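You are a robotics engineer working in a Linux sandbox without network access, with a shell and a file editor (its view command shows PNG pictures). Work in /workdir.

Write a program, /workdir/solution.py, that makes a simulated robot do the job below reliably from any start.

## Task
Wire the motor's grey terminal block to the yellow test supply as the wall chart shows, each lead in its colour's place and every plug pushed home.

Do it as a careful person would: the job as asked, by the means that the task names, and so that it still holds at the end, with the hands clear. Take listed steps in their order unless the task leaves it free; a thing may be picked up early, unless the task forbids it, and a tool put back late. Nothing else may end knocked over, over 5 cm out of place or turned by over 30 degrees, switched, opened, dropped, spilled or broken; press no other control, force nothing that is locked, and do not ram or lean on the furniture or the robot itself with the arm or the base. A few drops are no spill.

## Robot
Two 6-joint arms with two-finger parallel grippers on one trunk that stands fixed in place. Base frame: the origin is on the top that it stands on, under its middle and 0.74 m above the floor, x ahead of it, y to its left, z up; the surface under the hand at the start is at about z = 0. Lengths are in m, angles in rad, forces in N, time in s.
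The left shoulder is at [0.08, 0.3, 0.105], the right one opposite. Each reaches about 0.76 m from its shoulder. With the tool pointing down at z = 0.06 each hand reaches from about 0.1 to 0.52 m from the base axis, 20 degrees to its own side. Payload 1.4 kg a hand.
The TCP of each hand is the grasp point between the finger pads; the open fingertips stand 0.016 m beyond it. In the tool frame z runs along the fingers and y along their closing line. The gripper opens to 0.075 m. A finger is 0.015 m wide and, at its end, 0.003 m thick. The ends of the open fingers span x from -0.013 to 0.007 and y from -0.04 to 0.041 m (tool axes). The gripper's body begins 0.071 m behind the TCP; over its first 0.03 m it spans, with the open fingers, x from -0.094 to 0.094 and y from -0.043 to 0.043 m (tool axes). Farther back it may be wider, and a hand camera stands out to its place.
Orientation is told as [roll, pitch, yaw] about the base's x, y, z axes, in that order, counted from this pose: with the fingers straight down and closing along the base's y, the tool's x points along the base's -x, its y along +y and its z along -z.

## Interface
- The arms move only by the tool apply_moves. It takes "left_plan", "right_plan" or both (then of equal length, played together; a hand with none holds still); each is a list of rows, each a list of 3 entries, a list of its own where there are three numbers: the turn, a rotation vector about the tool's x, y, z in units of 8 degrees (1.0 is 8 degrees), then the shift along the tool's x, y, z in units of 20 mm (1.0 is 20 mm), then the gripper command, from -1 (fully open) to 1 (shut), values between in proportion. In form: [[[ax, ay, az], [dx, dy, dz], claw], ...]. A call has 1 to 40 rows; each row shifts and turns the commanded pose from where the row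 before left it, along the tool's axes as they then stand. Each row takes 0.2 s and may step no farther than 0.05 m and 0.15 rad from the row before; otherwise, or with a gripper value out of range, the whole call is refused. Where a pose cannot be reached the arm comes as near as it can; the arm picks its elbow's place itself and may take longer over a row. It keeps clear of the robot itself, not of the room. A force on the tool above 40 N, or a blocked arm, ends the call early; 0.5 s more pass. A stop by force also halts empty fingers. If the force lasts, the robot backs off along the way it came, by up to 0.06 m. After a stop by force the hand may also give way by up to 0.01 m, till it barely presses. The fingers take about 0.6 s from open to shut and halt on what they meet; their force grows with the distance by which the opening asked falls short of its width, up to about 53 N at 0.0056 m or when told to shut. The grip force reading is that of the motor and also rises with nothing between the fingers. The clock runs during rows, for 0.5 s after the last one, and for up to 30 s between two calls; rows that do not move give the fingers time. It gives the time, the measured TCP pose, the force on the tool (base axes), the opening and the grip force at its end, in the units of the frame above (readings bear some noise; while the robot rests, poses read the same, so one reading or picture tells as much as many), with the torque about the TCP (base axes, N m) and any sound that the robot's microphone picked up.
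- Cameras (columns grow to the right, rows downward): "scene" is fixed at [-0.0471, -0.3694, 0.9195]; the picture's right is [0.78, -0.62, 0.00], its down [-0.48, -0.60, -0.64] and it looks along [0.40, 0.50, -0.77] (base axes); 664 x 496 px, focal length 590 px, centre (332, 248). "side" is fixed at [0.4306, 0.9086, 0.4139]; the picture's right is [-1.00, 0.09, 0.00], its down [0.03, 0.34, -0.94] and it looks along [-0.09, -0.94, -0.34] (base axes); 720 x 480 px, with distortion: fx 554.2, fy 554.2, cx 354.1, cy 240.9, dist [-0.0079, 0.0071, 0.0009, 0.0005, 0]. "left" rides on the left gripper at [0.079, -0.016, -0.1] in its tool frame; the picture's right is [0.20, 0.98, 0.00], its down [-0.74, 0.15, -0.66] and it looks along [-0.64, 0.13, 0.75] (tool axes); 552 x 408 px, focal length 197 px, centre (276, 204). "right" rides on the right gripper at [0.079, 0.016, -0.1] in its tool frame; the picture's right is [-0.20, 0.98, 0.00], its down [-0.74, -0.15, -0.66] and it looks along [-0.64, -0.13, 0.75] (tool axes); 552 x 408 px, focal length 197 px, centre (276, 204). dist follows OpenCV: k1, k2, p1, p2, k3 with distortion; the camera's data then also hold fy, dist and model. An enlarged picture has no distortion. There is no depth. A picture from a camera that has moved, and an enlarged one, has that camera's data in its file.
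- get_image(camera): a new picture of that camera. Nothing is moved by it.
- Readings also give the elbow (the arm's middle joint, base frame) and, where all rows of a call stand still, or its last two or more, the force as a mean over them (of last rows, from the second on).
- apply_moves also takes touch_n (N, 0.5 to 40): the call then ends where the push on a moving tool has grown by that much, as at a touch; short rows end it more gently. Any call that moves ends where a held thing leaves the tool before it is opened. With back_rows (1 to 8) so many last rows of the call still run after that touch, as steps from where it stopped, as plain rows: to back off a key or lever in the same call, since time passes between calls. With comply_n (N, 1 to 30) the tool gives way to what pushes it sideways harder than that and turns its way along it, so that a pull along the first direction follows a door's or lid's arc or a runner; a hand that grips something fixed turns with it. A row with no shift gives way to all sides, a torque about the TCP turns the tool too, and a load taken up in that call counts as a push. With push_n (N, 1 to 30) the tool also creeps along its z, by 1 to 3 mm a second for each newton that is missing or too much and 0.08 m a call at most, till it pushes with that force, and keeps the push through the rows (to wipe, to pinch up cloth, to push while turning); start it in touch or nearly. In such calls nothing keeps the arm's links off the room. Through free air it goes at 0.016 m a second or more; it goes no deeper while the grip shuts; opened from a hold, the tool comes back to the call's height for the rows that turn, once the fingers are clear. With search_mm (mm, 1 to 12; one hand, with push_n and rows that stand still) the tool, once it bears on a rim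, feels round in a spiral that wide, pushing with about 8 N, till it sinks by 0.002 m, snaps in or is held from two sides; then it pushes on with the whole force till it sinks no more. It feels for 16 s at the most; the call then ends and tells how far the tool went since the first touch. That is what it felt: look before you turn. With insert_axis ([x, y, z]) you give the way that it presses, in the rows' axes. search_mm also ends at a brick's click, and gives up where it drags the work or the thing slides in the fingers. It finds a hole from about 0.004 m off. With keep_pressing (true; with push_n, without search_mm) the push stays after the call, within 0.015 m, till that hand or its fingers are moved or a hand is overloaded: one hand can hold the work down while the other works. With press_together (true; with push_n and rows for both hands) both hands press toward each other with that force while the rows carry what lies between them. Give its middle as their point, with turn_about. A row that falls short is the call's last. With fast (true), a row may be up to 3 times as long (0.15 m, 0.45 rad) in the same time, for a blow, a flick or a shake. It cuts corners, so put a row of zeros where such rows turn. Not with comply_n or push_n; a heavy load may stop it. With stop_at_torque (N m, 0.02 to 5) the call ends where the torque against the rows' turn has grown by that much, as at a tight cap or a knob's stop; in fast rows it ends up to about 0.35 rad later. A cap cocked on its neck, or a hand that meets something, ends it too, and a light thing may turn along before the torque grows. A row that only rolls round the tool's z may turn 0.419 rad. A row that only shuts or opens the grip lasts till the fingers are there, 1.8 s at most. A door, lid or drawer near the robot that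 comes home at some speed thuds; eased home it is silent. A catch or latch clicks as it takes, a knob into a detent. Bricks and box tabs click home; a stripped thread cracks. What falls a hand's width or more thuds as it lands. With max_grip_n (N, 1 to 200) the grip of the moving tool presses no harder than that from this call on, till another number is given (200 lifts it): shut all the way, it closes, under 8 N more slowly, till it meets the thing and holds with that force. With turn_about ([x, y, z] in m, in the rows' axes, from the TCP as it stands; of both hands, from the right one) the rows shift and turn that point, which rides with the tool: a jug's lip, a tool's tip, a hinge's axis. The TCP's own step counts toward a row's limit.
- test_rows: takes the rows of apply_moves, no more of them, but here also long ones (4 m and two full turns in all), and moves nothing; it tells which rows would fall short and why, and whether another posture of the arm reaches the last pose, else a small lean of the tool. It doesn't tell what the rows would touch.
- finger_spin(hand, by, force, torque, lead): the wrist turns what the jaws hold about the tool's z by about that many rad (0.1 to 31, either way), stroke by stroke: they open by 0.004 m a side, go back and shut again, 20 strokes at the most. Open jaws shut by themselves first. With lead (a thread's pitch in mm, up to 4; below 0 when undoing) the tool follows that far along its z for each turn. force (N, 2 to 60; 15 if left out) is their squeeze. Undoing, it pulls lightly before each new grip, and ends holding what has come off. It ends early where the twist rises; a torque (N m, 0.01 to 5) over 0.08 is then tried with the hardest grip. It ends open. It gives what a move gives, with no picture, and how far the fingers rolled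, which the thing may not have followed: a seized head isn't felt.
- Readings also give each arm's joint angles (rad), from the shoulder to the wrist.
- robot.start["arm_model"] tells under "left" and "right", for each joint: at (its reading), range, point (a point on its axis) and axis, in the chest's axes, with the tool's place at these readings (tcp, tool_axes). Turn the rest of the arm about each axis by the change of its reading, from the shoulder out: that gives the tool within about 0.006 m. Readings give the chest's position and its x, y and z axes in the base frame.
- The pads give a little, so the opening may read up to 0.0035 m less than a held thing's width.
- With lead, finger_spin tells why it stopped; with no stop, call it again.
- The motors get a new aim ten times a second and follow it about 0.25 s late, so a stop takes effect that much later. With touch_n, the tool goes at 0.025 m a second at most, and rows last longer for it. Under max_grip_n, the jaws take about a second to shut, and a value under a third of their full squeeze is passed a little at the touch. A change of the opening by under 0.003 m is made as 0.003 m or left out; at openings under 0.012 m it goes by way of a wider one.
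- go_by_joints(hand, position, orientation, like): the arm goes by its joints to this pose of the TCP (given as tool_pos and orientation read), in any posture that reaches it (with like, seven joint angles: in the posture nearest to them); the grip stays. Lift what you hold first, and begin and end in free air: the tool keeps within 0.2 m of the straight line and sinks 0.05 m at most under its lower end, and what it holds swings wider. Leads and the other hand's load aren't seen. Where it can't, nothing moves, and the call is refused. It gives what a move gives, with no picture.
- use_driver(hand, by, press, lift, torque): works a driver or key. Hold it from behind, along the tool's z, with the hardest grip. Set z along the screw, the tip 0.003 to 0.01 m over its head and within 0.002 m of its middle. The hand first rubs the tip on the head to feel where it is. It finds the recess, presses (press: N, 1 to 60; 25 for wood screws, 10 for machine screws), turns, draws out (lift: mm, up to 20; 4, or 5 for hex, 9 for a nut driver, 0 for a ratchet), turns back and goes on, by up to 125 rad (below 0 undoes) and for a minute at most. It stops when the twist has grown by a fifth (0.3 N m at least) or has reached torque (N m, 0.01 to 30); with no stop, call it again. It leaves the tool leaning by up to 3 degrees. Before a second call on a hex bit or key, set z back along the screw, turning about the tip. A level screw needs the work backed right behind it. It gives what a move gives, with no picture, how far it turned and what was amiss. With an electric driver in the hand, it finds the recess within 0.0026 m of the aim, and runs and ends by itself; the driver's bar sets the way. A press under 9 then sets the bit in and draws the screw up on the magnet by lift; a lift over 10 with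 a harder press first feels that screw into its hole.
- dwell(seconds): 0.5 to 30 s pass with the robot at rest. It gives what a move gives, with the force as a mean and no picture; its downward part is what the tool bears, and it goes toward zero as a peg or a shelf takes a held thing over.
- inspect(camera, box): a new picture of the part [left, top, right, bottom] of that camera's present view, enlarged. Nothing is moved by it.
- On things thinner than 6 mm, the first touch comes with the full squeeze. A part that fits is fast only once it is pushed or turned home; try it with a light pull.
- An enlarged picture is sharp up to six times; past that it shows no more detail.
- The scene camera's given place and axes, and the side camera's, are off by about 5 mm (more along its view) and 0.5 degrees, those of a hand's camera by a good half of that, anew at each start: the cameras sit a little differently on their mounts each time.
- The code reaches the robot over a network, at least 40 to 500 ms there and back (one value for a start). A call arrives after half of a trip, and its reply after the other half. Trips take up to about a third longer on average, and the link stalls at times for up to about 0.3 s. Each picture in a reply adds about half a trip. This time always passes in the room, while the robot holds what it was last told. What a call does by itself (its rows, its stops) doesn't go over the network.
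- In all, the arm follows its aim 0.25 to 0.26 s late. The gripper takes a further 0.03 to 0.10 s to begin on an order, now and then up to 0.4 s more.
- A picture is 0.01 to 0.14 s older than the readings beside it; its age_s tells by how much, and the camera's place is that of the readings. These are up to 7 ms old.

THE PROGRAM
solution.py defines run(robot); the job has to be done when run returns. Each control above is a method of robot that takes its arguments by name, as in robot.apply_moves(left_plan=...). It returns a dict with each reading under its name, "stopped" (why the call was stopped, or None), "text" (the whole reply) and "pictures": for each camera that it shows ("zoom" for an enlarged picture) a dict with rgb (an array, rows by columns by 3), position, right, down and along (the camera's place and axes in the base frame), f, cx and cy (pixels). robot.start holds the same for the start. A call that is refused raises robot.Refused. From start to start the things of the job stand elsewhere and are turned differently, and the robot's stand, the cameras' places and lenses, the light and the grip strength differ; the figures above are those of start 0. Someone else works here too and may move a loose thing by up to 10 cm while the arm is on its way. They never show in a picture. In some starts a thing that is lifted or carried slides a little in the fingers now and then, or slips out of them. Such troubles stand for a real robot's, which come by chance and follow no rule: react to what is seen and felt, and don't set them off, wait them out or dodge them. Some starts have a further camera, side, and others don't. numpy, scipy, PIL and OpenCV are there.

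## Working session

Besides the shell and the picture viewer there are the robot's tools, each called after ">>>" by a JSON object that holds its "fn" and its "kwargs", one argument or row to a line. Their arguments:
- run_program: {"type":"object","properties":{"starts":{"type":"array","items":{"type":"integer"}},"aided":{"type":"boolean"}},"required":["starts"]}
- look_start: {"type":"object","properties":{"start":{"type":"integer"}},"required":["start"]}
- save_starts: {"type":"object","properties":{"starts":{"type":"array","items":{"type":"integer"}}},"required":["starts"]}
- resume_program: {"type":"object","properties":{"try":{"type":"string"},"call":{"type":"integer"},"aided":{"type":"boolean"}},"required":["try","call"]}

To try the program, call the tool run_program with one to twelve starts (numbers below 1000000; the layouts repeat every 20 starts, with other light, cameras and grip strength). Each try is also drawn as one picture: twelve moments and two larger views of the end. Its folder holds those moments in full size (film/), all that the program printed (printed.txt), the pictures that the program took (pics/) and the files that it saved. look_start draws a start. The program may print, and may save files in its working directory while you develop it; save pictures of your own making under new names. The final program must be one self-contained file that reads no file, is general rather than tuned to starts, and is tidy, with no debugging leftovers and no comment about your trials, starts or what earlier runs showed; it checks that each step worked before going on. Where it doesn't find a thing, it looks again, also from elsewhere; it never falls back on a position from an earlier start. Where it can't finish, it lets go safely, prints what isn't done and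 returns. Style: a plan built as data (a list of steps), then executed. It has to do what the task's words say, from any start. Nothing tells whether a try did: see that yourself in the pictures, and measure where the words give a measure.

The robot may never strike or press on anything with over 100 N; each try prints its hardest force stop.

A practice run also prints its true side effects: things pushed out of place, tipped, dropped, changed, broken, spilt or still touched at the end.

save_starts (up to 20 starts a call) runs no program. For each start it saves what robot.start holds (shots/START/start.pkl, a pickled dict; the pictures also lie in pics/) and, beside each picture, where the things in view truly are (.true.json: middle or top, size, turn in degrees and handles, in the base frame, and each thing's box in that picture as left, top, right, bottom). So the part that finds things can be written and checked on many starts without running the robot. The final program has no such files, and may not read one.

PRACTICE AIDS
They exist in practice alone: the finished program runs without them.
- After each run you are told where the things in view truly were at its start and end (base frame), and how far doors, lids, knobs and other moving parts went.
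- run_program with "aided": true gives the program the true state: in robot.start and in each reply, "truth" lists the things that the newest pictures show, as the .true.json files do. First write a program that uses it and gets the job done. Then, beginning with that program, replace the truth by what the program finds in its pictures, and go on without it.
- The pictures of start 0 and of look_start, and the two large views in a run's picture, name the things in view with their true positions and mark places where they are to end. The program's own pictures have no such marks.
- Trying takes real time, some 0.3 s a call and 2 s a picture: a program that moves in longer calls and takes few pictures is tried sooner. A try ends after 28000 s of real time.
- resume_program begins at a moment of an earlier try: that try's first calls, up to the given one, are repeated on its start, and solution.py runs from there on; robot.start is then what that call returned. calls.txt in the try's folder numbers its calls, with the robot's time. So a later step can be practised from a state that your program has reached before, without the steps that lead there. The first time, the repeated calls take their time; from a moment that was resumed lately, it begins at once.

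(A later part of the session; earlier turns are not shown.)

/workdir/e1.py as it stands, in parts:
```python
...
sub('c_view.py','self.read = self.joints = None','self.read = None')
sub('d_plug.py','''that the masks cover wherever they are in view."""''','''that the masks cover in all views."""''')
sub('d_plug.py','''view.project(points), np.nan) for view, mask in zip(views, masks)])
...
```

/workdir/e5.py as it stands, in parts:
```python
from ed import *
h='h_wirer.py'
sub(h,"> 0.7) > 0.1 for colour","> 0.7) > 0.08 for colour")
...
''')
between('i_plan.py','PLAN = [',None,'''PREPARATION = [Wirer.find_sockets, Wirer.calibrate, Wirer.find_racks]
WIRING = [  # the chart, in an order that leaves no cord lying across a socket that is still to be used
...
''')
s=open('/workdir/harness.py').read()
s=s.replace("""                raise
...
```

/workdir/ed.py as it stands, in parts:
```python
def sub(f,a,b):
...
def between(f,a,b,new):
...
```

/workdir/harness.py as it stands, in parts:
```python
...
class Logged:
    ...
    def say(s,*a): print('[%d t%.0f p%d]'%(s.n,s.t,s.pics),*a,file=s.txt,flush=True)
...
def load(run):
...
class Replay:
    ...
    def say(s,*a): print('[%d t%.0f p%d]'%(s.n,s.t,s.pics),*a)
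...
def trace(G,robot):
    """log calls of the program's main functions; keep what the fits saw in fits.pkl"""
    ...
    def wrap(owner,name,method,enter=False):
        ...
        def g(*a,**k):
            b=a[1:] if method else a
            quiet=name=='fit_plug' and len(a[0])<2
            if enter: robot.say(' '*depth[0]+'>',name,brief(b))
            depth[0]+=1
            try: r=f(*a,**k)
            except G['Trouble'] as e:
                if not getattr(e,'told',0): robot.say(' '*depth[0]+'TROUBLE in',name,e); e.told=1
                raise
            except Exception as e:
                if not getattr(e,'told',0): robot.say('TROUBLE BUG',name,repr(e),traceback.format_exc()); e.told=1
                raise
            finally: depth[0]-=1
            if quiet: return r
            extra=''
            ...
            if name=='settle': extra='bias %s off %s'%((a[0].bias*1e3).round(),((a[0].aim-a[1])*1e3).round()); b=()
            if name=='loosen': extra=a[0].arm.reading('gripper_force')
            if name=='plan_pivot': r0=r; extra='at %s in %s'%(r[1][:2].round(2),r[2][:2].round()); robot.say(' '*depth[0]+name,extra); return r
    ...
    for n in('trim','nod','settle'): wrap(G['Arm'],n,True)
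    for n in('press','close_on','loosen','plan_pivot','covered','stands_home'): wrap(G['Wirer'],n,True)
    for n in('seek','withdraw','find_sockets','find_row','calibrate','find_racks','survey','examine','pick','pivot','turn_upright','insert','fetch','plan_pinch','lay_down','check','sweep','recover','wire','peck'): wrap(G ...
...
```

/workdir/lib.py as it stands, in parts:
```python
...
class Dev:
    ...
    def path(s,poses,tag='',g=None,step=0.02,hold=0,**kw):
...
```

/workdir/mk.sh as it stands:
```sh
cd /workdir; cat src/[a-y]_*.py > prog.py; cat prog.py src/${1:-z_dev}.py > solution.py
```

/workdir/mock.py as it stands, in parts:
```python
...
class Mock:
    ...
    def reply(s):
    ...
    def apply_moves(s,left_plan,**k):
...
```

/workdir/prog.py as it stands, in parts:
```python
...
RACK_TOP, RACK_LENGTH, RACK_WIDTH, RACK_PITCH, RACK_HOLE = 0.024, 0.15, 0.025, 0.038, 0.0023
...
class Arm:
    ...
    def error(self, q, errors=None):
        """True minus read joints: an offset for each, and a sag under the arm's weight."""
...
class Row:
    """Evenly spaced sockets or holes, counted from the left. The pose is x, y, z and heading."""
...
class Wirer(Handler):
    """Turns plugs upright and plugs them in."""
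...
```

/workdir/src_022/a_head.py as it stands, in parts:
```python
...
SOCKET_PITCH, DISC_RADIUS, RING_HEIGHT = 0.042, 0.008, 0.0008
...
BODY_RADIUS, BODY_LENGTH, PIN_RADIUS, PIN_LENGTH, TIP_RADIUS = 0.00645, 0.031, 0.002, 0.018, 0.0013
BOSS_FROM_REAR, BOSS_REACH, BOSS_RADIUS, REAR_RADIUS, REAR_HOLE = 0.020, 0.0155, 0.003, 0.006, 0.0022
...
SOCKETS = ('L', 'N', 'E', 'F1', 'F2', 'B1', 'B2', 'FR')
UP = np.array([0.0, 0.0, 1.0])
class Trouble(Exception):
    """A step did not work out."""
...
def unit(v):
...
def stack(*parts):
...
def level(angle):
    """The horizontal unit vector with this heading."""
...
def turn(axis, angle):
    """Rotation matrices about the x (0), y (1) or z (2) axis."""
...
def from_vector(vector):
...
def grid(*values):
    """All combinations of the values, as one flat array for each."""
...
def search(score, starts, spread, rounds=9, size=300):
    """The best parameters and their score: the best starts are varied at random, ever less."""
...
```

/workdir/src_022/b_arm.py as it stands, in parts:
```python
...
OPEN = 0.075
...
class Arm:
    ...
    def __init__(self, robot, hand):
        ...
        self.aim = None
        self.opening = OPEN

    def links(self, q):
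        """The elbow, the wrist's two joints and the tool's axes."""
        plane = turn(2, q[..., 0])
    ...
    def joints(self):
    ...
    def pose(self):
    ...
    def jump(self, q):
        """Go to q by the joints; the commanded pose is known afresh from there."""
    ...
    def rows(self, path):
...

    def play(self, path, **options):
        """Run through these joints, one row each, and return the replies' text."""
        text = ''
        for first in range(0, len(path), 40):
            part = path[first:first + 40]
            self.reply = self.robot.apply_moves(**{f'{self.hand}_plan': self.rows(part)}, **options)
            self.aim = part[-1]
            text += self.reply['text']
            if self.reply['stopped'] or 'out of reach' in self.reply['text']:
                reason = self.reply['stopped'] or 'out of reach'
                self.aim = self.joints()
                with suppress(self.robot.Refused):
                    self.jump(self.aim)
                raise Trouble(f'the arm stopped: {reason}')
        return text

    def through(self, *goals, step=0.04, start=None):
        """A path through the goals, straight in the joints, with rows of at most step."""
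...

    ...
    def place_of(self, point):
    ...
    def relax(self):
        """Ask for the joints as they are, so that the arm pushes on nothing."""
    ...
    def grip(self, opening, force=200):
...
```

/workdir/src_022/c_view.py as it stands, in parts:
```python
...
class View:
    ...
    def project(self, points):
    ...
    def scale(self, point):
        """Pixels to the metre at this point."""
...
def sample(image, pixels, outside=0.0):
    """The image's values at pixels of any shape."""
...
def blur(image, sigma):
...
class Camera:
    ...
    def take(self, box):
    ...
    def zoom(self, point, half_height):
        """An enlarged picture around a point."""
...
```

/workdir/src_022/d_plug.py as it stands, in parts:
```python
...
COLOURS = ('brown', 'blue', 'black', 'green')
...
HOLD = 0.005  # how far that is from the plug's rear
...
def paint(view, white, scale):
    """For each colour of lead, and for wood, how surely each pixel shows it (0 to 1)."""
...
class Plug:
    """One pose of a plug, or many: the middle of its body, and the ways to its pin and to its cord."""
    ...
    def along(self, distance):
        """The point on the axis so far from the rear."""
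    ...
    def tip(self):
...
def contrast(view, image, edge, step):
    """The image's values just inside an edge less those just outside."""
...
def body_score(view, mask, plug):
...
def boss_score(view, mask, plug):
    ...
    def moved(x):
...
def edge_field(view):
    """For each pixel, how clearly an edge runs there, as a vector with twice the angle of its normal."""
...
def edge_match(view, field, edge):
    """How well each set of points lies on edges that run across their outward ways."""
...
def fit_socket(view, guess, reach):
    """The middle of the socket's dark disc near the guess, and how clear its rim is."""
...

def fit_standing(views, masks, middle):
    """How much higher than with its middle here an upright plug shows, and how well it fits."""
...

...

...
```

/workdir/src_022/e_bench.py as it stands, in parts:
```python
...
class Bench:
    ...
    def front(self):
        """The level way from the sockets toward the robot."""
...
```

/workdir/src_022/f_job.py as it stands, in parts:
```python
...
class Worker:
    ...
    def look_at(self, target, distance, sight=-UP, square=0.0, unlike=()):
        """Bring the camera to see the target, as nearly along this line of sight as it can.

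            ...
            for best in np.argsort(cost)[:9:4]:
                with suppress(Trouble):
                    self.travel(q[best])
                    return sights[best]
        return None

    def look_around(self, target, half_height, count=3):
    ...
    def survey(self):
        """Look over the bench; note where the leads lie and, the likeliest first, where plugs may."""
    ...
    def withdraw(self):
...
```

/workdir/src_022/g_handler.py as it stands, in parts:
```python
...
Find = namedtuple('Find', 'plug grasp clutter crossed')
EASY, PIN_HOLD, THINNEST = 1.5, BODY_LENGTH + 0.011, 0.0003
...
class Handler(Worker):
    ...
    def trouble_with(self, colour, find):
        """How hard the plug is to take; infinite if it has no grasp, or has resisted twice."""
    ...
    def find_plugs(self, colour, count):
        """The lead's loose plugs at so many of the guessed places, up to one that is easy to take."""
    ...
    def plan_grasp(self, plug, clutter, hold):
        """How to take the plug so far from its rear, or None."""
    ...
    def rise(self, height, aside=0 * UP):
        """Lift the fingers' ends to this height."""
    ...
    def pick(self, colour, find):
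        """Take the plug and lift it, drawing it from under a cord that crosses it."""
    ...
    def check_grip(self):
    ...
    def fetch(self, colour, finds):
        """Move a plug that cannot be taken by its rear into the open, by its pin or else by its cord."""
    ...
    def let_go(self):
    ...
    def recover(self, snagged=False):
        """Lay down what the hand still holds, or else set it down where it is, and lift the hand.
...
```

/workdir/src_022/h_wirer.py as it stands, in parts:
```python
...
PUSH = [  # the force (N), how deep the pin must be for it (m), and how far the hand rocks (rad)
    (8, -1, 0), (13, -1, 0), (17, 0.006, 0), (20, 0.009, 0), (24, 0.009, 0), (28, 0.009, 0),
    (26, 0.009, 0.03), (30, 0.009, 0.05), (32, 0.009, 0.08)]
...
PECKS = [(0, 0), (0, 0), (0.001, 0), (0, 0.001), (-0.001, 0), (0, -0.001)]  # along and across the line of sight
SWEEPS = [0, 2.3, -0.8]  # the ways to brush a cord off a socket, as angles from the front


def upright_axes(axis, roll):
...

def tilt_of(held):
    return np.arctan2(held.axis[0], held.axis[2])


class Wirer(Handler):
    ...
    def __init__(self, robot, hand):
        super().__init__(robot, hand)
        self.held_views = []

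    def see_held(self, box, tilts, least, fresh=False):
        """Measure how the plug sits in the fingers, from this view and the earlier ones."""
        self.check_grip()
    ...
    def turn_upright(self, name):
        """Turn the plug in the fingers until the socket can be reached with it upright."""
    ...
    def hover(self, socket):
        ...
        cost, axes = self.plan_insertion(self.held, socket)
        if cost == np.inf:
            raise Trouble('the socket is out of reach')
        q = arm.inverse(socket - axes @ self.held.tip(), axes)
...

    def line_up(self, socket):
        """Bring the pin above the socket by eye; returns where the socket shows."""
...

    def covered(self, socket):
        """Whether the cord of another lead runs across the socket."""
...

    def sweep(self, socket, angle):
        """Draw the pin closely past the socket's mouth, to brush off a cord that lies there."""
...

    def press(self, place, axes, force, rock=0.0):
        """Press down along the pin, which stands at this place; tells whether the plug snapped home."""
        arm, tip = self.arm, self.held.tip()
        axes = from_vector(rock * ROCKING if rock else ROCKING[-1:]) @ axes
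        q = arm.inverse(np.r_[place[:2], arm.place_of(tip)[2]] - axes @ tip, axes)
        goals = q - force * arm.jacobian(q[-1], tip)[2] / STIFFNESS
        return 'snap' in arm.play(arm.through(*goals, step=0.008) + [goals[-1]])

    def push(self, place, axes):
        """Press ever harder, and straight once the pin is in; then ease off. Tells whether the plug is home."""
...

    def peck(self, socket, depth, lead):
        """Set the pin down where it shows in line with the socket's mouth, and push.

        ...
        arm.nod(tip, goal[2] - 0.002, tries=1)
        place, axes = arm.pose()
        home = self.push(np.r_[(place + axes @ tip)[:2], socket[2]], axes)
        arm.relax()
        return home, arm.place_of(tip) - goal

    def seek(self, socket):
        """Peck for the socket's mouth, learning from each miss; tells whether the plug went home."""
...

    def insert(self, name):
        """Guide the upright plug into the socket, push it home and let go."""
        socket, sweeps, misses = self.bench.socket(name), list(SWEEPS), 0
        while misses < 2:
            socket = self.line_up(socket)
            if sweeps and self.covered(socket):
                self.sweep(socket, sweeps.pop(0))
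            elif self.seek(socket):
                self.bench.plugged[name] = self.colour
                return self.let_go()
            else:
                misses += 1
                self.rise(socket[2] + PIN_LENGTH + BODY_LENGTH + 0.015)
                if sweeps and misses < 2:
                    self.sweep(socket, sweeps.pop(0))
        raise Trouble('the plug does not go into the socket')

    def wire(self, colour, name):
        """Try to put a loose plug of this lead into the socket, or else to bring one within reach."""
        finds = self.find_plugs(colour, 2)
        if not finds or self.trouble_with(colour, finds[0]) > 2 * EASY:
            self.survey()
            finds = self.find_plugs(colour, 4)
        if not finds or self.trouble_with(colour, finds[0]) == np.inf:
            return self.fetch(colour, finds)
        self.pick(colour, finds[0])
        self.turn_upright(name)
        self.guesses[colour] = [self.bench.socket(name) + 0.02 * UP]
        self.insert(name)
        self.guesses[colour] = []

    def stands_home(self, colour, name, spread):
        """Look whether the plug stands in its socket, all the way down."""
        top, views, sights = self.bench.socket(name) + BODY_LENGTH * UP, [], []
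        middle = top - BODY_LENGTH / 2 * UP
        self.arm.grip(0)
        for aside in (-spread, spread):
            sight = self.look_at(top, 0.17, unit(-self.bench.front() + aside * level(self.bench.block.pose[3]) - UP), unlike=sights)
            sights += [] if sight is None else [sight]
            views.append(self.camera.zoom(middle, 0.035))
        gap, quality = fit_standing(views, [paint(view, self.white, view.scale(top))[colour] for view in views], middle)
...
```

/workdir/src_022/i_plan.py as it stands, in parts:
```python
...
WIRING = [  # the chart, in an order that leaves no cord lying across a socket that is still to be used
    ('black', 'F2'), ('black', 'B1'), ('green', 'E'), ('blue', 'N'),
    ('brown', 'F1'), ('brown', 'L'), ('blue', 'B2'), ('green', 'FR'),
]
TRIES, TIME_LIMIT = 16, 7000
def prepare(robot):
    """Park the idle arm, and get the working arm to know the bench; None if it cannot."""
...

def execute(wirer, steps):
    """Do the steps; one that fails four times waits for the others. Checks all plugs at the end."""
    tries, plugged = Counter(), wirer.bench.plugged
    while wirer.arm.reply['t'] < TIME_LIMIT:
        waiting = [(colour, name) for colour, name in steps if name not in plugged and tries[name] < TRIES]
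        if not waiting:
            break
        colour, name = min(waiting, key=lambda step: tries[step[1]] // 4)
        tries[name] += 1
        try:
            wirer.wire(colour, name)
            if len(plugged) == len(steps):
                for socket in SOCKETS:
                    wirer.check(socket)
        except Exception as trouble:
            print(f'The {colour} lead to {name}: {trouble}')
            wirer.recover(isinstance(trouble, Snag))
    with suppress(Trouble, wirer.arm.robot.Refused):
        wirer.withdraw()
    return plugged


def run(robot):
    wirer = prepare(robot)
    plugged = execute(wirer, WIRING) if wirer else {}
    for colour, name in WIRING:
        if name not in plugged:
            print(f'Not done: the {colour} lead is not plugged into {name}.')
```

```bash
cd /workdir; python3 - <<'E'
from ed import *
between('d_plug.py','def fit_standing(',None,'''def fit_standing(views, masks, socket):
    """The upright plug that stands over the socket, measured from the socket's disc, and how well it fits."""
    views = [view.moved(view.place + socket - fit_socket(view, socket, 0.003)[0], view.axes) for view in views]
    masks = [blur(mask, 0.0007 * view.scale(socket)) for view, mask in zip(views, masks)]
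    fields = [blur(edge_field(view), 0.8) for view in views]
    images = [np.log(blur(view.rgb.mean(2), 1) + 5) for view in views]
    ways = level(np.arange(24) * np.pi / 12)

    def score(middles):
        plug = Plug(middles, -UP + 0 * middles, None)
        rim, hole = ((plug.along(0)[:, None] + radius * ways, ways) for radius in (REAR_RADIUS, REAR_HOLE))
        return np.mean([0.4 * body_score(view, mask, plug)
                        + 0.15 * (edge_match(view, field, rim) + edge_match(view, field, hole))
                        + 0.3 * np.clip(-4 * contrast(view, image, hole, 0.0006), -1, 1).mean(-1)
                        for view, mask, field, image in zip(views, masks, fields, images)], 0)

    across, heights = np.arange(-0.004, 0.0041, 0.001), BODY_LENGTH / 2 + np.arange(-0.002, PIN_LENGTH, 0.001)
    middle, quality = search(score, socket + stack(*grid(across, across, heights)), [0.0005] * 3)
    bosses = np.mean([boss_score(view, mask, Plug(middle, -UP, ways)) for view, mask in zip(views, masks)], 0)
    return Plug(middle, -UP, ways[np.argmax(bosses)]), quality


''')
sub('b_arm.py','''        self.opening = OPEN

''','''        self.opening = OPEN
        self.heard = Counter()

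''')
between('b_arm.py','    def play(','    def through(','''    def play(self, path, **options):
        """Run through these joints, one row each, listening for plugs that go in or come out."""
        for first in range(0, len(path), 40):
            part = path[first:first + 40]
            self.reply = self.robot.apply_moves(**{f'{self.hand}_plan': self.rows(part)}, **options)
            self.aim = part[-1]
            self.heard.update(sound for sound in ('snap', 'pop') if sound in self.reply['text'])
            if self.reply['stopped'] or 'out of reach' in self.reply['text']:
                reason = self.reply['stopped'] or 'out of reach'
                self.aim = self.joints()
                with suppress(self.robot.Refused):
                    self.jump(self.aim)
                raise Trouble(f'the arm stopped: {reason}')

''')
sub('h_wirer.py','''        self.held_views = []

''','''        self.held_views = []
        self.visits, self.home = Counter(), set()

''')
sub('h_wirer.py','''SWEEPS = [0, 2.3, -0.8]  # the ways to brush a cord off a socket, as angles from the front
''','''SWEEPS = [0, 2.3, -0.8]  # the ways to brush a cord off a socket, as angles from the front
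HOME_GAP = 0.0011
''')
sub('h_wirer.py','''def tilt_of(held):
    return np.arctan2(held.axis[0], held.axis[2])
''','''def tilt_of(held):
    return np.arctan2(held.axis[0], held.axis[2])
''')
sub('h_wirer.py','''        if cost == np.inf:
            raise Trouble('the socket is out of reach')''','''        if cost == np.inf or not 0 < tilt_of(self.held) < 0.8:
            raise Trouble('the socket cannot be reached with the plug held like this')''')
between('h_wirer.py','    def covered(','    def sweep(','''    def covered(self, socket, colours):
        """Whether a cord of one of these colours runs across the socket."""
        view = self.camera.zoom(socket, 0.02)
        masks = paint(view, self.white, view.scale(socket))
        ring = view.project(socket + (DISC_RADIUS + 0.0025) * level(np.arange(72) * np.pi / 36))
        return any(np.mean(sample(masks[colour], ring) > 0.7) > 0.08 for colour in colours)

''')
sub('h_wirer.py','''        arm, tip = self.arm, self.held.tip()
        axes = from_vector(rock''','''        arm, tip, snaps = self.arm, self.held.tip(), self.arm.heard['snap']
        axes = from_vector(rock''')
sub('h_wirer.py','''        return 'snap' in arm.play(arm.through(*goals, step=0.008) + [goals[-1]])
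''','''        with suppress(Trouble):
            arm.play(arm.through(*goals, step=0.008) + [goals[-1]])
        self.check_grip()
        return arm.heard['snap'] > snaps
''')
between('h_wirer.py','    def push(','    def peck(','''    def push(self, socket):
        """Press ever harder, and straight once the pin is in; then ease off. Tells whether the plug is home."""
        arm, home, axes = self.arm, False, self.arm.pose()[1]
        place = np.r_[arm.place_of(self.held.tip())[:2], socket[2]]
        upright = from_vector(np.cross(axes @ turn(1, -0.012) @ self.held.axis, -UP)) @ axes
        for force, deep, rock in PUSH:
            off = arm.place_of(self.held.tip()) - place
            if home or -off[2] < deep or -off[2] < 0.009 and np.hypot(*off[:2]) > 0.003 + force / 6000:
                break
            axes = upright if deep > 0 else axes
            home = self.press(place, axes, force, rock)
        for force in (22, 15, 6, 0, -3, 0) if home else (force / 2, 5, 0):
            self.press(place, axes, force)
        arm.relax()
        return home

''')
sub('h_wirer.py','''        place, axes = arm.pose()
        home = self.push(np.r_[(place + axes @ tip)[:2], socket[2]], axes)
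        arm.relax()
        return home, arm.place_of(tip) - goal
''','''        return self.push(socket), arm.place_of(tip) - goal
''')
between('h_wirer.py','    def insert(',None,'''    def insert(self, name):
        """Guide the upright plug into the socket and push it home.

        The lead's own cord mostly hangs clear; it is brushed aside only if the socket has resisted before.
        """
        socket, misses = self.bench.socket(name), 0
        sweeps = list(np.roll(SWEEPS, -(self.visits[name] // 3)))
        colours = [colour for colour in COLOURS if colour != self.colour or self.visits[name]]
        self.visits[name] += 1
        while misses < 2:
            socket = self.line_up(socket)
            if sweeps and self.covered(socket, colours):
                self.sweep(socket, sweeps.pop(0))
            elif self.seek(socket):
                return
            else:
                misses += 1
                self.rise(socket[2] + PIN_LENGTH + BODY_LENGTH + 0.015)
                if sweeps and misses < 2:
                    self.sweep(socket, sweeps.pop(0))
        raise Trouble('the plug does not go into the socket')

    def see_standing(self, colour, socket, spread):
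        """The plug that stands in the socket, from two views so far apart; None if there is none."""
        views, sights = [], []
        self.arm.grip(0)
        for aside in (-spread, spread):
            sight = unit(aside * level(self.bench.block.pose[3]) - self.bench.front() - UP)
            sight = self.look_at(socket + BODY_LENGTH * UP, 0.17, sight, unlike=sights)
            sights += [] if sight is None else [sight]
            views.append(self.camera.zoom(socket + BODY_LENGTH / 2 * UP, 0.035))
        masks = [paint(view, self.white, view.scale(socket))[colour] for view in views]
        plug, quality = fit_standing(views, masks, socket)
        return plug if quality > 0.5 else None

    def check(self, colour, name):
        """Note whether a plug stands in the socket, and whether it is home. Returns it, or None."""
        socket, plug = self.bench.socket(name), None
        self.bench.plugged[name] = colour
        for spread in (0.5, 0.9):
            plug = self.see_standing(colour, socket, spread) or plug
            if plug and plug.along(BODY_LENGTH)[2] < socket[2] + HOME_GAP:
                self.home.add(name)
                break
        if not plug:
            del self.bench.plugged[name]
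            self.guesses[colour].append(socket + 0.02 * UP)
        return plug

    def loose_plug(self, colour):
        """A loose plug of this lead that can be taken; or None, after moving the lead to make it so."""
        finds = self.find_plugs(colour, 2)
        if not finds or self.trouble_with(colour, finds[0]) > 2 * EASY:
            self.survey()
            finds = self.find_plugs(colour, 4)
        if finds and self.trouble_with(colour, finds[0]) < np.inf:
            return finds[0]
        return self.fetch(colour, finds)

    def raised_plug(self, name, plug):
        """The plug that stands too high in this socket, with its grasp."""
        del self.bench.plugged[name]
        grasp = self.plan_grasp(plug, np.zeros((0, 3)), HOLD)
        if not grasp:
            raise Trouble('the raised plug cannot be taken')
        return Find(plug, grasp, None, False)

    def wire(self, colour, name):
        """Make one try at getting a plug of this lead home in the socket.

        A plug that stands too high is by turns pushed again, and drawn out and put in afresh.
        """
        standing = self.check(colour, name) if self.visits[name] else None
        if name in self.home:
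            return
        find = self.raised_plug(name, standing) if standing else self.loose_plug(colour)
        if not find:
            return
        if standing and self.visits[name] % 2:
            self.visits[name] += 1
            self.take(colour, find)
            self.push(self.bench.socket(name))
        else:
            self.pick(colour, find)
            self.turn_upright(name)
            self.guesses[colour] = []
            self.insert(name)
        self.bench.plugged[name] = colour
        self.let_go()
        if len(self.bench.plugged) == len(SOCKETS):
            self.home.clear()
        self.check(colour, name)


''')
between('i_plan.py','def execute(',None,'''def execute(wirer, steps):
    """Do the steps; one that fails four times waits for the others. Returns the sockets whose plugs are home.

    All plugs are looked at again when the last one is in, and whenever one is heard to pop out.
    """
    tries = Counter()
    while wirer.arm.reply['t'] < TIME_LIMIT:
        waiting = [(colour, name) for colour, name in steps if name not in wirer.home and tries[name] < TRIES]
        if not waiting:
            break
        colour, name = min(waiting, key=lambda step: tries[step[1]] // 4)
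        try:
            wirer.wire(colour, name)
        except Exception as trouble:
            print(f'The {colour} lead to {name}: {trouble}')
            wirer.recover(isinstance(trouble, Snag))
        tries[name] = 0 if name in wirer.home else tries[name] + 1
        if wirer.arm.heard.pop('pop', 0):
            wirer.home.clear()
    with suppress(Trouble, wirer.arm.robot.Refused):
        wirer.withdraw()
    return wirer.home


def run(robot):
    wirer = prepare(robot)
    home = execute(wirer, WIRING) if wirer else set()
    for colour, name in WIRING:
        if name not in home:
            print(f'Not done: the {colour} lead is not home in {name}.')


''')
E
grep -n "\.play(" src/*.py | grep -v "^\S*\s*\(arm\|self\)\.play" ; head -5 runs/022_start40/calls.txt; sed -n '540,548p' runs/022_start40/calls.txt | cut -c1-150; cat summ.py; cat tilts.py | head -20
```

```text
src/z_data.py:42:            w.travel(A.shifted(q,UP*0.07)); A.settle(q); A.play(A.line(q,-UP*0.02,step=0.004)+[A.shifted(q,-UP*0.02)])
src/z_data.py:44:            A.play(A.line(A.aim,UP*0.09))
1 1.4 s go_by_joints
2 2.6 s dwell
3 3.5 s go_by_joints
4 3.8 s get_image
5 5.6 s apply_moves
540 815.5 s apply_moves
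541 816.7 s apply_moves
542 817.6 s apply_moves
543 818.5 s apply_moves
544 819.9 s apply_moves
545 821.4 s apply_moves
546 822.8 s apply_moves
547 826.2 s apply_moves
548 826.4 s inspect
"""compact story of a run: python3 summ.py 021_start30"""
import sys,re
for run in sys.argv[1:]:
    print('==',run); line=''
    for l in open('runs/%s/dev.txt'%run):
        m=re.match(r'\[(\d+) t(\d+) p(\d+)\] +(.*)',l)
        if not m: continue
        k,t,p,s=m.groups()
        if s.startswith('> wire'): print(line); line='[%s t%s p%s] %s:'%(k,t,p,s[8:-1])
        elif s.startswith('> survey'): line+=' S'
        elif s.startswith('> examine'): line+=' e'
        elif s.startswith('> pick'):
            m=re.search(r'Plug\(\[(.*?)\] ax\[(.*?)\].*Grasp\((.*?)\)( CROSSED)?',s); line+=' PICK@%s(%s %s%s)'%(k,','.join(m[1].replace('.','').split()),m[3],' X' if m[4] else '')
        elif s.startswith('> fetch'):
            m=re.search(r'Plug\(\[(.*?)\]',s); line+=' FETCH@%s(%s)'%(k,','.join(m[1].replace('.','').split()) if m else '')
        elif s.startswith('close_on'): line+=' w%.1f'%(1e3*float(s.split('->')[1]))
        elif s.startswith('fit_held'):
            m=re.search(r'Held\(a(\S+).*\) (\S+)\)',s); line+=' %.0f'%float(m[1])+('?' if float(m[2])<.5 else '')
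        elif s.startswith('> pivot'): line+=' P%.0f'%(57.3*float(s[9:-1]))
        elif s.startswith('loosen'): line+='g%.0f'%float(s.split()[-1])
        elif s.startswith('> insert'): line+=' INS@%s'%k
        elif s.startswith('> peck'): line+=' *'
        elif s.startswith('> plan_pinch'): line+=' c'
        elif s.startswith('covered') and 'True' in s: line+=' COVERED'
        elif s.startswith('press') and len(s.split(')')[0].split())>2 and not s.split(')')[0].endswith(' 0'): line+='~'
        elif s.startswith('fit_standing'): line+='(%.1f %.2f)'%(1e3*float(s.split('-> (')[1].split()[0]),float(s.split('-> (')[1].split()[1][:-1]))
        elif s.startswith('END'): line+=' END t'+t
        elif s.startswith('> sweep'): line+=' SWEEP'
        elif s.startswith('> check'): line+=' CHECK'
        elif s.startswith('DONE'): line+=' DONE'
        elif s.startswith('TROUBLE'): line+=' !!@%s %s;'%(k,s[11:][:70])
        elif s.startswith('REFUSED'): line+=' !!@%s %s;'%(k,s[:70])
    print(line)
import sys,re,pickle,numpy as np,harness
from cmdq import *
np.set_printoptions(precision=1,suppress=True,linewidth=170)
def calib(run):
    txt=open(run+'/dev.txt').read()
    m=re.search(r'\] \[array\(.*?\)\] \[(.*?)\] \[(.*?)\]',txt,re.S); rows=[np.array(eval(x)) for x in re.findall(r'array\((\[.*?\])\)',m[0])]
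    return rows,np.array(m[1].split(),float),np.array(m[2].split(),float)
if __name__=='__main__':
  for run in sys.argv[1:]:
    run='runs/'+run; rows,err,_=calib(run); arm=Arm(R,'left'); arm.errors=err
    S={k:q for k,n,kw,r,p,P,q,qc in series(run)}; cur=[]
    for l in open(run+'/dev.txt'):
        m=re.match(r'\[(\d+) .*press \((\S+)\) -> (\w+) tip \[ *(\S+) +(\S+) +([-\d.]+) *\] F \[(.*)\]',l)
        if m: cur.append((int(m[1]),float(m[2]),float(m[6]),m[3]=='True',eval(m[7]))); continue
        if 'heard' in l: continue
        if cur and min(c[2] for c in cur)<-9 and len(cur)>5:
            def T(k):
                q=S[k]; pl,ax=arm.forward(q+arm.error(q)); a=ax@axis; y=ax[:,1]*[1,1,0]; y=unit(y); x=np.cross(y,-UP)
                return np.degrees([a@x,a@y])
            snap=[c for c in cur if c[3]]; i=min(2,max(0,cur.index(snap[0])-1)) if snap else 2
```

```bash
cd /workdir; python3 - <<'E'
s=open('harness.py').read()
s=s.replace("""            if name=='loosen':""","""            if name=='fit_standing': extra='GAP %.1f %.2f'%(1e3*(r[0].along(0.031)[2]-a[2][2]),r[1])
            if name=='loosen':""")
s=s.replace("'covered','stands_home')","'covered','raised_plug')")
open('harness.py','w').write(s)
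s=open('summ.py').read()
s=s.replace("""line+='(%.1f %.2f)'%(1e3*float(s.split('-> (')[1].split()[0]),float(s.split('-> (')[1].split()[1][:-1]))""","""line+='(%s)'%s.split('GAP ')[-1].strip()
        elif s.startswith('raised_plug'): line+=' RAISED'
        elif s.startswith('! apply_moves') and 'pop' in s: line+=' POP'""")
s=s.replace("""        if s.startswith('> wire'): print(line); line=""","""        if s.startswith('> wire') and re.search(r': CHECK\\(\\S+ \\S+\\)$',line): line+=' '+s[8:-1].split()[1]+':'
        elif s.startswith('> wire'): print(line); line=""")
open('summ.py','w').write(s)
E
cat > src/z_res.py <<'E'
import sys,pickle; sys.path.insert(0,'/workdir')
import harness
exec(open('/workdir/res_cfg.py').read())
def run(robot):
    robot=harness.Logged(robot); harness.trace(globals(),robot)
    try:
        robot.start=harness.load('/workdir/runs/'+RUN)[0][2]
        S=pickle.load(open('/workdir/runs/'+RUN+'/state.pkl','rb'))
        w=Wirer(robot,'left'); asked=w.arm.aim-w.arm.error(w.arm.aim-w.arm.error(w.arm.aim))
        w.arm.errors=S['err']; w.camera.errors=S['cam']; w.white=S['white']; w.arm.aim=asked+w.arm.error(asked); w.arm.opening=0.026
        w.bench.supply.pose,w.bench.block.pose=S['rows'][:2]
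        for p in S['rows'][2:]:
            r=Row(4,RACK_PITCH,RACK_TOP,RACK_HOLE); r.pose=p; r.proven=True; w.bench.racks.append(r)
        w.guesses={c:[] for c in COLOURS}
        dev(w)
    except Exception:
        import traceback; robot.say(traceback.format_exc())
    robot.say('END',robot.wall,harness.time.time()-robot.t0,harness.time.process_time())
E
cat > res_cfg.py <<'E'
RUN='022_start40'
def dev(w):
    for c,n in WIRING[:4]: w.bench.plugged[n]=c; w.visits[n]=1; w.home.add(n)
    w.survey()
    for c,n in (('black','B2'),('black','F1'),('brown','L'),('green','FR')): w.check(c,n)
    w.guesses={c:[] for c in COLOURS}
    w.home.remove('N'); globals()['TRIES']=6
    execute(w,WIRING[:4])
E
bash mk.sh z_res; python3 -c "import prog"; python3 -m pyflakes prog.py 2>/dev/null | head
```

```text
(no output)
```

>>> {"fn": "resume_program", "kwargs": {
  "try": "022_start40",
  "call": 545
}}

```text
start 40: the program ran to its end; ended at 1153 s after 209 calls; force stops 1, the hardest at 40 N; side effects: none; picture: runs/023_start40/film.png
truly, at the start (base frame, m): black lead middle [0.14, 0.167, 0.002]; black plug middle [0.145, 0.347, 0.006], turned 152.0 degrees; black plug middle [0.154, -0.049, 0.006], turned 72.0 degrees; green lead middle [0.156, 0.215, 0.011]; green plug middle [0.22, 0.353, 0.006], turned 112.0 degrees; green plug middle [0.106, 0.017, 0.007], turned 41.0 degrees; brown lead middle [0.244, 0.049, 0.006]; brown plug middle [0.189, 0.211, 0.007], turned -120.0 degrees; brown plug middle [0.185, -0.084, 0.007], turned 36.0 degrees; blue lead middle [0.246, 0.197, 0.005]; blue plug middle [0.298, 0.318, 0.007], turned 35.0 degrees; blue plug middle [0.084, 0.096, 0.007], turned 65.0 degrees; inlet filter middle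 [0.365, -0.3, 0.014], turned -90.0 degrees; valve diaphragm middle [0.3, -0.325, 0.007], turned 90.0 degrees; valve plunger middle [0.287, -0.26, 0.019], turned 90.0 degrees; valve plunger middle [0.245, -0.26, 0.019], turned 90.0 degrees
truly, at the end (base frame, m): black lead middle [0.321, 0.084, 0.038]; black plug middle [0.363, 0.026, 0.047], turned 110.0 degrees; black plug middle [0.366, -0.016, 0.047], turned 80.0 degrees; green lead middle [0.249, 0.212, 0.029]; green plug middle [0.225, 0.336, 0.01], turned 149.0 degrees; green plug middle [0.36, 0.183, 0.062], turned 177.0 degrees; brown lead middle [0.254, 0.06, 0.004]; brown plug middle [0.216, 0.239, 0.007], turned -114.0 degrees; brown plug middle [0.181, -0.084, 0.007], turned 40.0 degrees; blue lead middle [0.329, 0.225, 0.037]; blue plug middle [0.296, 0.317, 0.008], turned 42.0 degrees; blue plug middle [0.37, 0.224, 0.062], turned -6.0 degrees; valve diaphragm middle [0.24, -0.325, 0.007], turned 90.0 degrees; valve diaphragm middle [0.18, -0.325, 0.007], turned 90.0 degrees; valve diaphragm middle [0.3, -0.325, 0.007], turned 90.0 degrees; valve plunger middle [0.245, -0.26, 0.019], turned 90.0 degrees
```

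```bash
cd /workdir; python3 summ.py 023_start40; grep -v "trim\|nod \|settle\|fit_socket" runs/023_start40/dev.txt | cut -c1-210
```

```text
== 023_start40
 S CHECK(9.4 0.19)(5.6 0.17) CHECK(10.8 0.20)(13.3 0.20) CHECK(10.4 0.19)(7.6 0.30) CHECK(2.8 0.18)(4.0 0.19)
[74 t941 p36] blue N: CHECK(1.5 0.79)(1.4 0.78) RAISED w12.0~~~ CHECK(1.4 0.80)(1.2 0.79)
[125 t1028 p45] blue N: CHECK(1.4 0.81)(1.2 0.79) RAISED PICK@135(360,234,71 c0.05 o0.026 t7) w12.0 POP 8 INS@150 8 8 8 * DONE CHECK(-0.5 0.81)
[188 t1121 p61] black F2: CHECK(-0.3 0.68) B1: CHECK(-0.1 0.72) E: CHECK(-0.3 0.81) N: CHECK(-0.4 0.78) END t1152
[2 t824 p0] > survey ()
[34 t874 p20] {'brown': [[182, -91], [210, 250]], 'blue': [[286, 317]], 'black': [[31, 321]], 'green': [[224, 350]]}
[34 t874 p20] > check (black B2)
[39 t887 p22]  fit_standing ((V20 V21) (. .) [ 0.3628 -0.0564  0.0392]) -> (Plug([360. -53.  64.] ax[-0. -0. -1.] boss[-0.3  1.   0. ]) 0.1897) GAP 9.4 0.19
[44 t894 p24]  fit_standing ((V22 V23) (. .) [ 0.3628 -0.0564  0.0392]) -> (Plug([361. -52.  60.] ax[-0. -0. -1.] boss[1.  0.3 0. ]) 0.1678) GAP 5.6 0.17
[44 t894 p24] > check (black F1)
[49 t902 p26]  fit_standing ((V24 V25) (. .) [0.3616 0.0696 0.0392]) -> (Plug([356.  72.  66.] ax[-0. -0. -1.] boss[-1.   0.3  0. ]) 0.1988) GAP 10.8 0.20
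[54 t910 p28]  fit_standing ((V26 V27) (. .) [0.3616 0.0696 0.0392]) -> (Plug([360.  71.  68.] ax[-0. -0. -1.] boss[-0.9  0.5  0. ]) 0.2026) GAP 13.3 0.20
[54 t910 p28] > check (brown L)
[59 t918 p30]  fit_standing ((V28 V29) (. .) [0.3592 0.2755 0.0541]) -> (Plug([354. 279.  80.] ax[-0. -0. -1.] boss[-0.5 -0.9  0. ]) 0.1907) GAP 10.4 0.19
[64 t926 p32]  fit_standing ((V30 V31) (. .) [0.3592 0.2755 0.0541]) -> (Plug([358. 275.  77.] ax[-0. -0. -1.] boss[ 1.  -0.3  0. ]) 0.2969) GAP 7.6 0.30
[64 t926 p32] > check (green FR)
[69 t934 p34]  fit_standing ((V32 V33) (. .) [ 0.3632 -0.0984  0.0392]) -> (Plug([ 362. -103.   58.] ax[-0. -0. -1.] boss[1. 0. 0.]) 0.1839) GAP 2.8 0.18
[74 t941 p36]  fit_standing ((V34 V35) (. .) [ 0.3632 -0.0984  0.0392]) -> (Plug([367. -98.  59.] ax[-0. -0. -1.] boss[1. 0. 0.]) 0.1862) GAP 4.0 0.19
[74 t941 p36] > wire (blue N)
[74 t941 p36]  > check (blue N)
[79 t948 p38]   fit_standing ((V36 V37) (. .) [0.3599 0.2335 0.0541]) -> (Plug([360. 234.  71.] ax[-0. -0. -1.] boss[-0.5 -0.9  0. ]) 0.7932) GAP 1.5 0.79
[84 t956 p40]   fit_standing ((V38 V39) (. .) [0.3599 0.2335 0.0541]) -> (Plug([360. 234.  71.] ax[-0. -0. -1.] boss[-1.   0.3  0. ]) 0.7834) GAP 1.4 0.78
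[84 t956 p40]  check  -> Plug([360. 234.  71.] ax[-0. -0. -1.] boss[-1.   0.3  0. ]) 
[84 t956 p40]  raised_plug (N Plug([360. 234.  71.] ax[-0. -0. -1.] boss[-1.   0.3  0. ])) -> Find(Plug([360. 234.  71.] ax[-0. -0. -1.] boss[-1.   0.3  0. ]) Grasp(c0.05 o0.026 t7)) 
[88 t964 p41]  refit_plug (V40 . Plug([360. 234.  71.] ax[-0. -0. -1.] boss[-1.   0.3  0. ])) -> (Plug([360. 232.  71.] ax[ 0.  0. -1.] boss[-1.   0.2  0. ]) 0.9218704) 
[97 t981 p41]  close_on ([-0.2872  0.1424  1.7916  1.1927 -0.1301 -1.4572]) -> 0.012 
[99 t983 p41]  press (8 0) -> False tip [ -0.2   0.3 -18.6] F [-0.3, -0.4, 6.5]
[100 t984 p41]  press (13 0) -> False tip [ -1.1  -0.  -19.2] F [-1.0, -0.3, 12.1]
[101 t986 p41]  press (17 0) -> False tip [ -1.7  -1.2 -21.3] F [-0.9, 1.5, 14.7]
[102 t987 p41]  press (20 0) -> False tip [ -1.7  -0.7 -21.7] F [-0.7, 0.5, 18.2]
[103 t988 p41]  press (24 0) -> False tip [ -2.4  -0.7 -22.7] F [0.0, 0.8, 22.5]
[104 t990 p41]  press (28 0) -> False tip [ -4.9  -0.2 -26.5] F [-0.3, 0.0, 23.8]
[105 t994 p41]  press (26 0.03) -> False tip [ -4.2   1.7 -27.2] F [-2.0, -1.0, 23.9]
[106 t996 p41]   ! apply_moves ['stopped in row 11 (left hand): the force on the tool passed its limit at 40 N (the readings are from after the stop); the commanded pose is now the measured one']
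[107 t997 p41]  press (30 0.05) -> False tip [ -0.4  -0.4 -19.5] F [-2.2, -0.1, 0.6]
[108 t1003 p41]  press (32 0.08) -> False tip [ -4.4   1.9 -28.2] F [1.5, -1.7, 26.3]
[109 t1005 p41]  press (16) -> False tip [ -1.1   1.2 -23.5] F [0.2, -0.9, 19.5]
[110 t1006 p41]  press (5) -> False tip [ -0.5   1.4 -22. ] F [-2.2, -0.4, 7.1]
[111 t1008 p41]  press (0) -> False tip [ -0.2   1.4 -20.1] F [-2.1, -1.6, 1.3]
[115 t1012 p41]  > check (blue N)
[120 t1021 p43]   fit_standing ((V41 V42) (. .) [0.3599 0.2335 0.0541]) -> (Plug([360. 234.  71.] ax[-0. -0. -1.] boss[-0.5 -0.9  0. ]) 0.8011) GAP 1.4 0.80
[125 t1028 p45]   fit_standing ((V43 V44) (. .) [0.3599 0.2335 0.0541]) -> (Plug([360. 234.  71.] ax[-0. -0. -1.] boss[-1.   0.3  0. ]) 0.7928) GAP 1.2 0.79
[125 t1028 p45]  check  -> Plug([360. 234.  71.] ax[-0. -0. -1.] boss[-1.   0.3  0. ]) 
[125 t1028 p45] > wire (blue N)
[125 t1028 p45]  > check (blue N)
[130 t1036 p47]   fit_standing ((V45 V46) (. .) [0.3599 0.2335 0.0541]) -> (Plug([360. 234.  71.] ax[-0. -0. -1.] boss[-1.   0.3  0. ]) 0.8066) GAP 1.4 0.81
[135 t1043 p49]   fit_standing ((V47 V48) (. .) [0.3599 0.2335 0.0541]) -> (Plug([360. 234.  71.] ax[-0. -0. -1.] boss[-1.   0.3  0. ]) 0.7943) GAP 1.2 0.79
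[135 t1043 p49]  check  -> Plug([360. 234.  71.] ax[-0. -0. -1.] boss[-1.   0.3  0. ]) 
[135 t1043 p49]  raised_plug (N Plug([360. 234.  71.] ax[-0. -0. -1.] boss[-1.   0.3  0. ])) -> Find(Plug([360. 234.  71.] ax[-0. -0. -1.] boss[-1.   0.3  0. ]) Grasp(c0.05 o0.026 t7)) 
[135 t1043 p49]  > pick (blue Find(Plug([360. 234.  71.] ax[-0. -0. -1.] boss[-1.   0.3  0. ]) Grasp(c0.05 o0.026 t7)))
[139 t1051 p50]   refit_plug (V49 . Plug([360. 234.  71.] ax[-0. -0. -1.] boss[-1.   0.3  0. ])) -> (Plug([360. 231.  71.] ax[ 0.  0. -1.] boss[-1.   0.3  0. ]) 0.93454146) 
[147 t1068 p50]   close_on ([-0.2907  0.1431  1.7914  1.1918 -0.13   -1.4536]) -> 0.012 
[149 t1071 p50]   ! apply_moves ['heard: pop']
[149 t1071 p50]  > turn_upright (N)
[150 t1071 p51]   fit_held ((V50) (.) .) -> (Held(a8.0 rear[-1.9  0.3  4.5] tip[ 5.   0.3 53. ]) 0.6408) 
[150 t1071 p51]  > insert (N)
[154 t1081 p52]   fit_held ((V51) (.) .) -> (Held(a7.8 rear[-1.6  0.3  4. ] tip[ 5.1  0.1 52.6]) 0.7188) 
[157 t1084 p54]   fit_held ((V51 V53) (. .) .) -> (Held(a7.8 rear[-1.5  0.3  3.9] tip[ 5.2  0.1 52.5]) 0.7187) 
[159 t1084 p56]   covered ([0.3602 0.2322 0.0541] (brown blue black green)) -> False 
[159 t1084 p56]   > seek ([0.3602 0.2322 0.0541])
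[162 t1088 p57]    fit_held ((V51 V53 V56) (. . .) .) -> (Held(a7.8 rear[-1.5  0.3  4. ] tip[ 5.1  0.1 52.5]) 0.7313) 
[162 t1088 p57]    > peck ([0.3602 0.2322 0.0541] 0.0033 [0. 0. 0.])
[171 t1098 p59]     press (8 0) -> False tip [-0.3  1.  -8.8] F [0.2, 0.1, 4.0]
[172 t1099 p59]     press (13 0) -> False tip [ -0.5   1.8 -15.6] F [-0.7, 0.2, 7.7]
[173 t1100 p59]   ! apply_moves ['heard: snap']
[173 t1100 p59]     press (17 0) -> True tip [ -0.6   2.3 -21.8] F [1.9, -1.2, 13.5]
[174 t1102 p59]     press (22) -> False tip [ -0.8   2.4 -22.9] F [-0.5, -0.3, 19.7]
[175 t1103 p59]     press (15) -> False tip [ -0.4   1.6 -22.1] F [-0.2, 0.0, 13.8]
[176 t1105 p59]     press (6) -> False tip [ -0.3   1.  -21. ] F [-0.2, -1.4, 6.5]
[177 t1106 p59]     press (0) -> False tip [ -0.    0.3 -19.9] F [2.7, -1.2, 1.9]
[178 t1107 p59]     press (-3) -> False tip [  0.1   0.3 -19.6] F [1.9, -0.8, -1.6]
[179 t1108 p59]     press (0) -> False tip [  0.1   0.6 -20. ] F [1.0, -1.5, 0.2]
[180 t1109 p59]    peck  -> (True [-0.0006  0.0006 -0.0168]) 
[180 t1109 p59]   seek  -> True 
[180 t1109 p59] DONE N
[183 t1113 p59]  > check (blue N)
[188 t1121 p61]   fit_standing ((V59 V60) (. .) [0.3599 0.2335 0.0541]) -> (Plug([360. 234.  69.] ax[-0. -0. -1.] boss[-0.5 -0.9  0. ]) 0.8076) GAP -0.5 0.81
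[188 t1121 p61]  check  -> Plug([360. 234.  69.] ax[-0. -0. -1.] boss[-0.5 -0.9  0. ]) 
[188 t1121 p61] > wire (black F2)
[188 t1121 p61]  > check (black F2)
[193 t1128 p63]   fit_standing ((V61 V62) (. .) [0.362  0.0276 0.0392]) -> (Plug([363.  27.  54.] ax[-0. -0. -1.] boss[-0.3  1.   0. ]) 0.6764) GAP -0.3 0.68
[193 t1128 p63]  check  -> Plug([363.  27.  54.] ax[-0. -0. -1.] boss[-0.3  1.   0. ]) 
[193 t1128 p63] > wire (black B1)
[193 t1128 p63]  > check (black B1)
[198 t1136 p65]   fit_standing ((V63 V64) (. .) [ 0.3624 -0.0144  0.0392]) -> (Plug([363. -15.  55.] ax[-0. -0. -1.] boss[0. 1. 0.]) 0.7199) GAP -0.1 0.72
[198 t1136 p65]  check  -> Plug([363. -15.  55.] ax[-0. -0. -1.] boss[0. 1. 0.]) 
[198 t1136 p65] > wire (green E)
[198 t1136 p65]  > check (green E)
[203 t1143 p67]   fit_standing ((V65 V66) (. .) [0.3606 0.1915 0.0541]) -> (Plug([361. 192.  69.] ax[-0. -0. -1.] boss[-1.  0.  0.]) 0.8128) GAP -0.3 0.81
[203 t1143 p67]  check  -> Plug([361. 192.  69.] ax[-0. -0. -1.] boss[-1.  0.  0.]) 
[203 t1143 p67] > wire (blue N)
[203 t1143 p67]  > check (blue N)
[208 t1150 p69]   fit_standing ((V67 V68) (. .) [0.3599 0.2335 0.0541]) -> (Plug([360. 234.  69.] ax[-0. -0. -1.] boss[-0.5 -0.9  0. ]) 0.7822) GAP -0.4 0.78
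[208 t1150 p69]  check  -> Plug([360. 234.  69.] ax[-0. -0. -1.] boss[-0.5 -0.9  0. ]) 
[208 t1150 p69] > withdraw ()
[209 t1152 p69] END {'dwell': 1.106590747833252, 'go_by_joints': 3.2309064865112305, 'apply_moves': 272.663596868515, 'inspect': 62.46793055534363} 349.21779322624207 11.648746905
```

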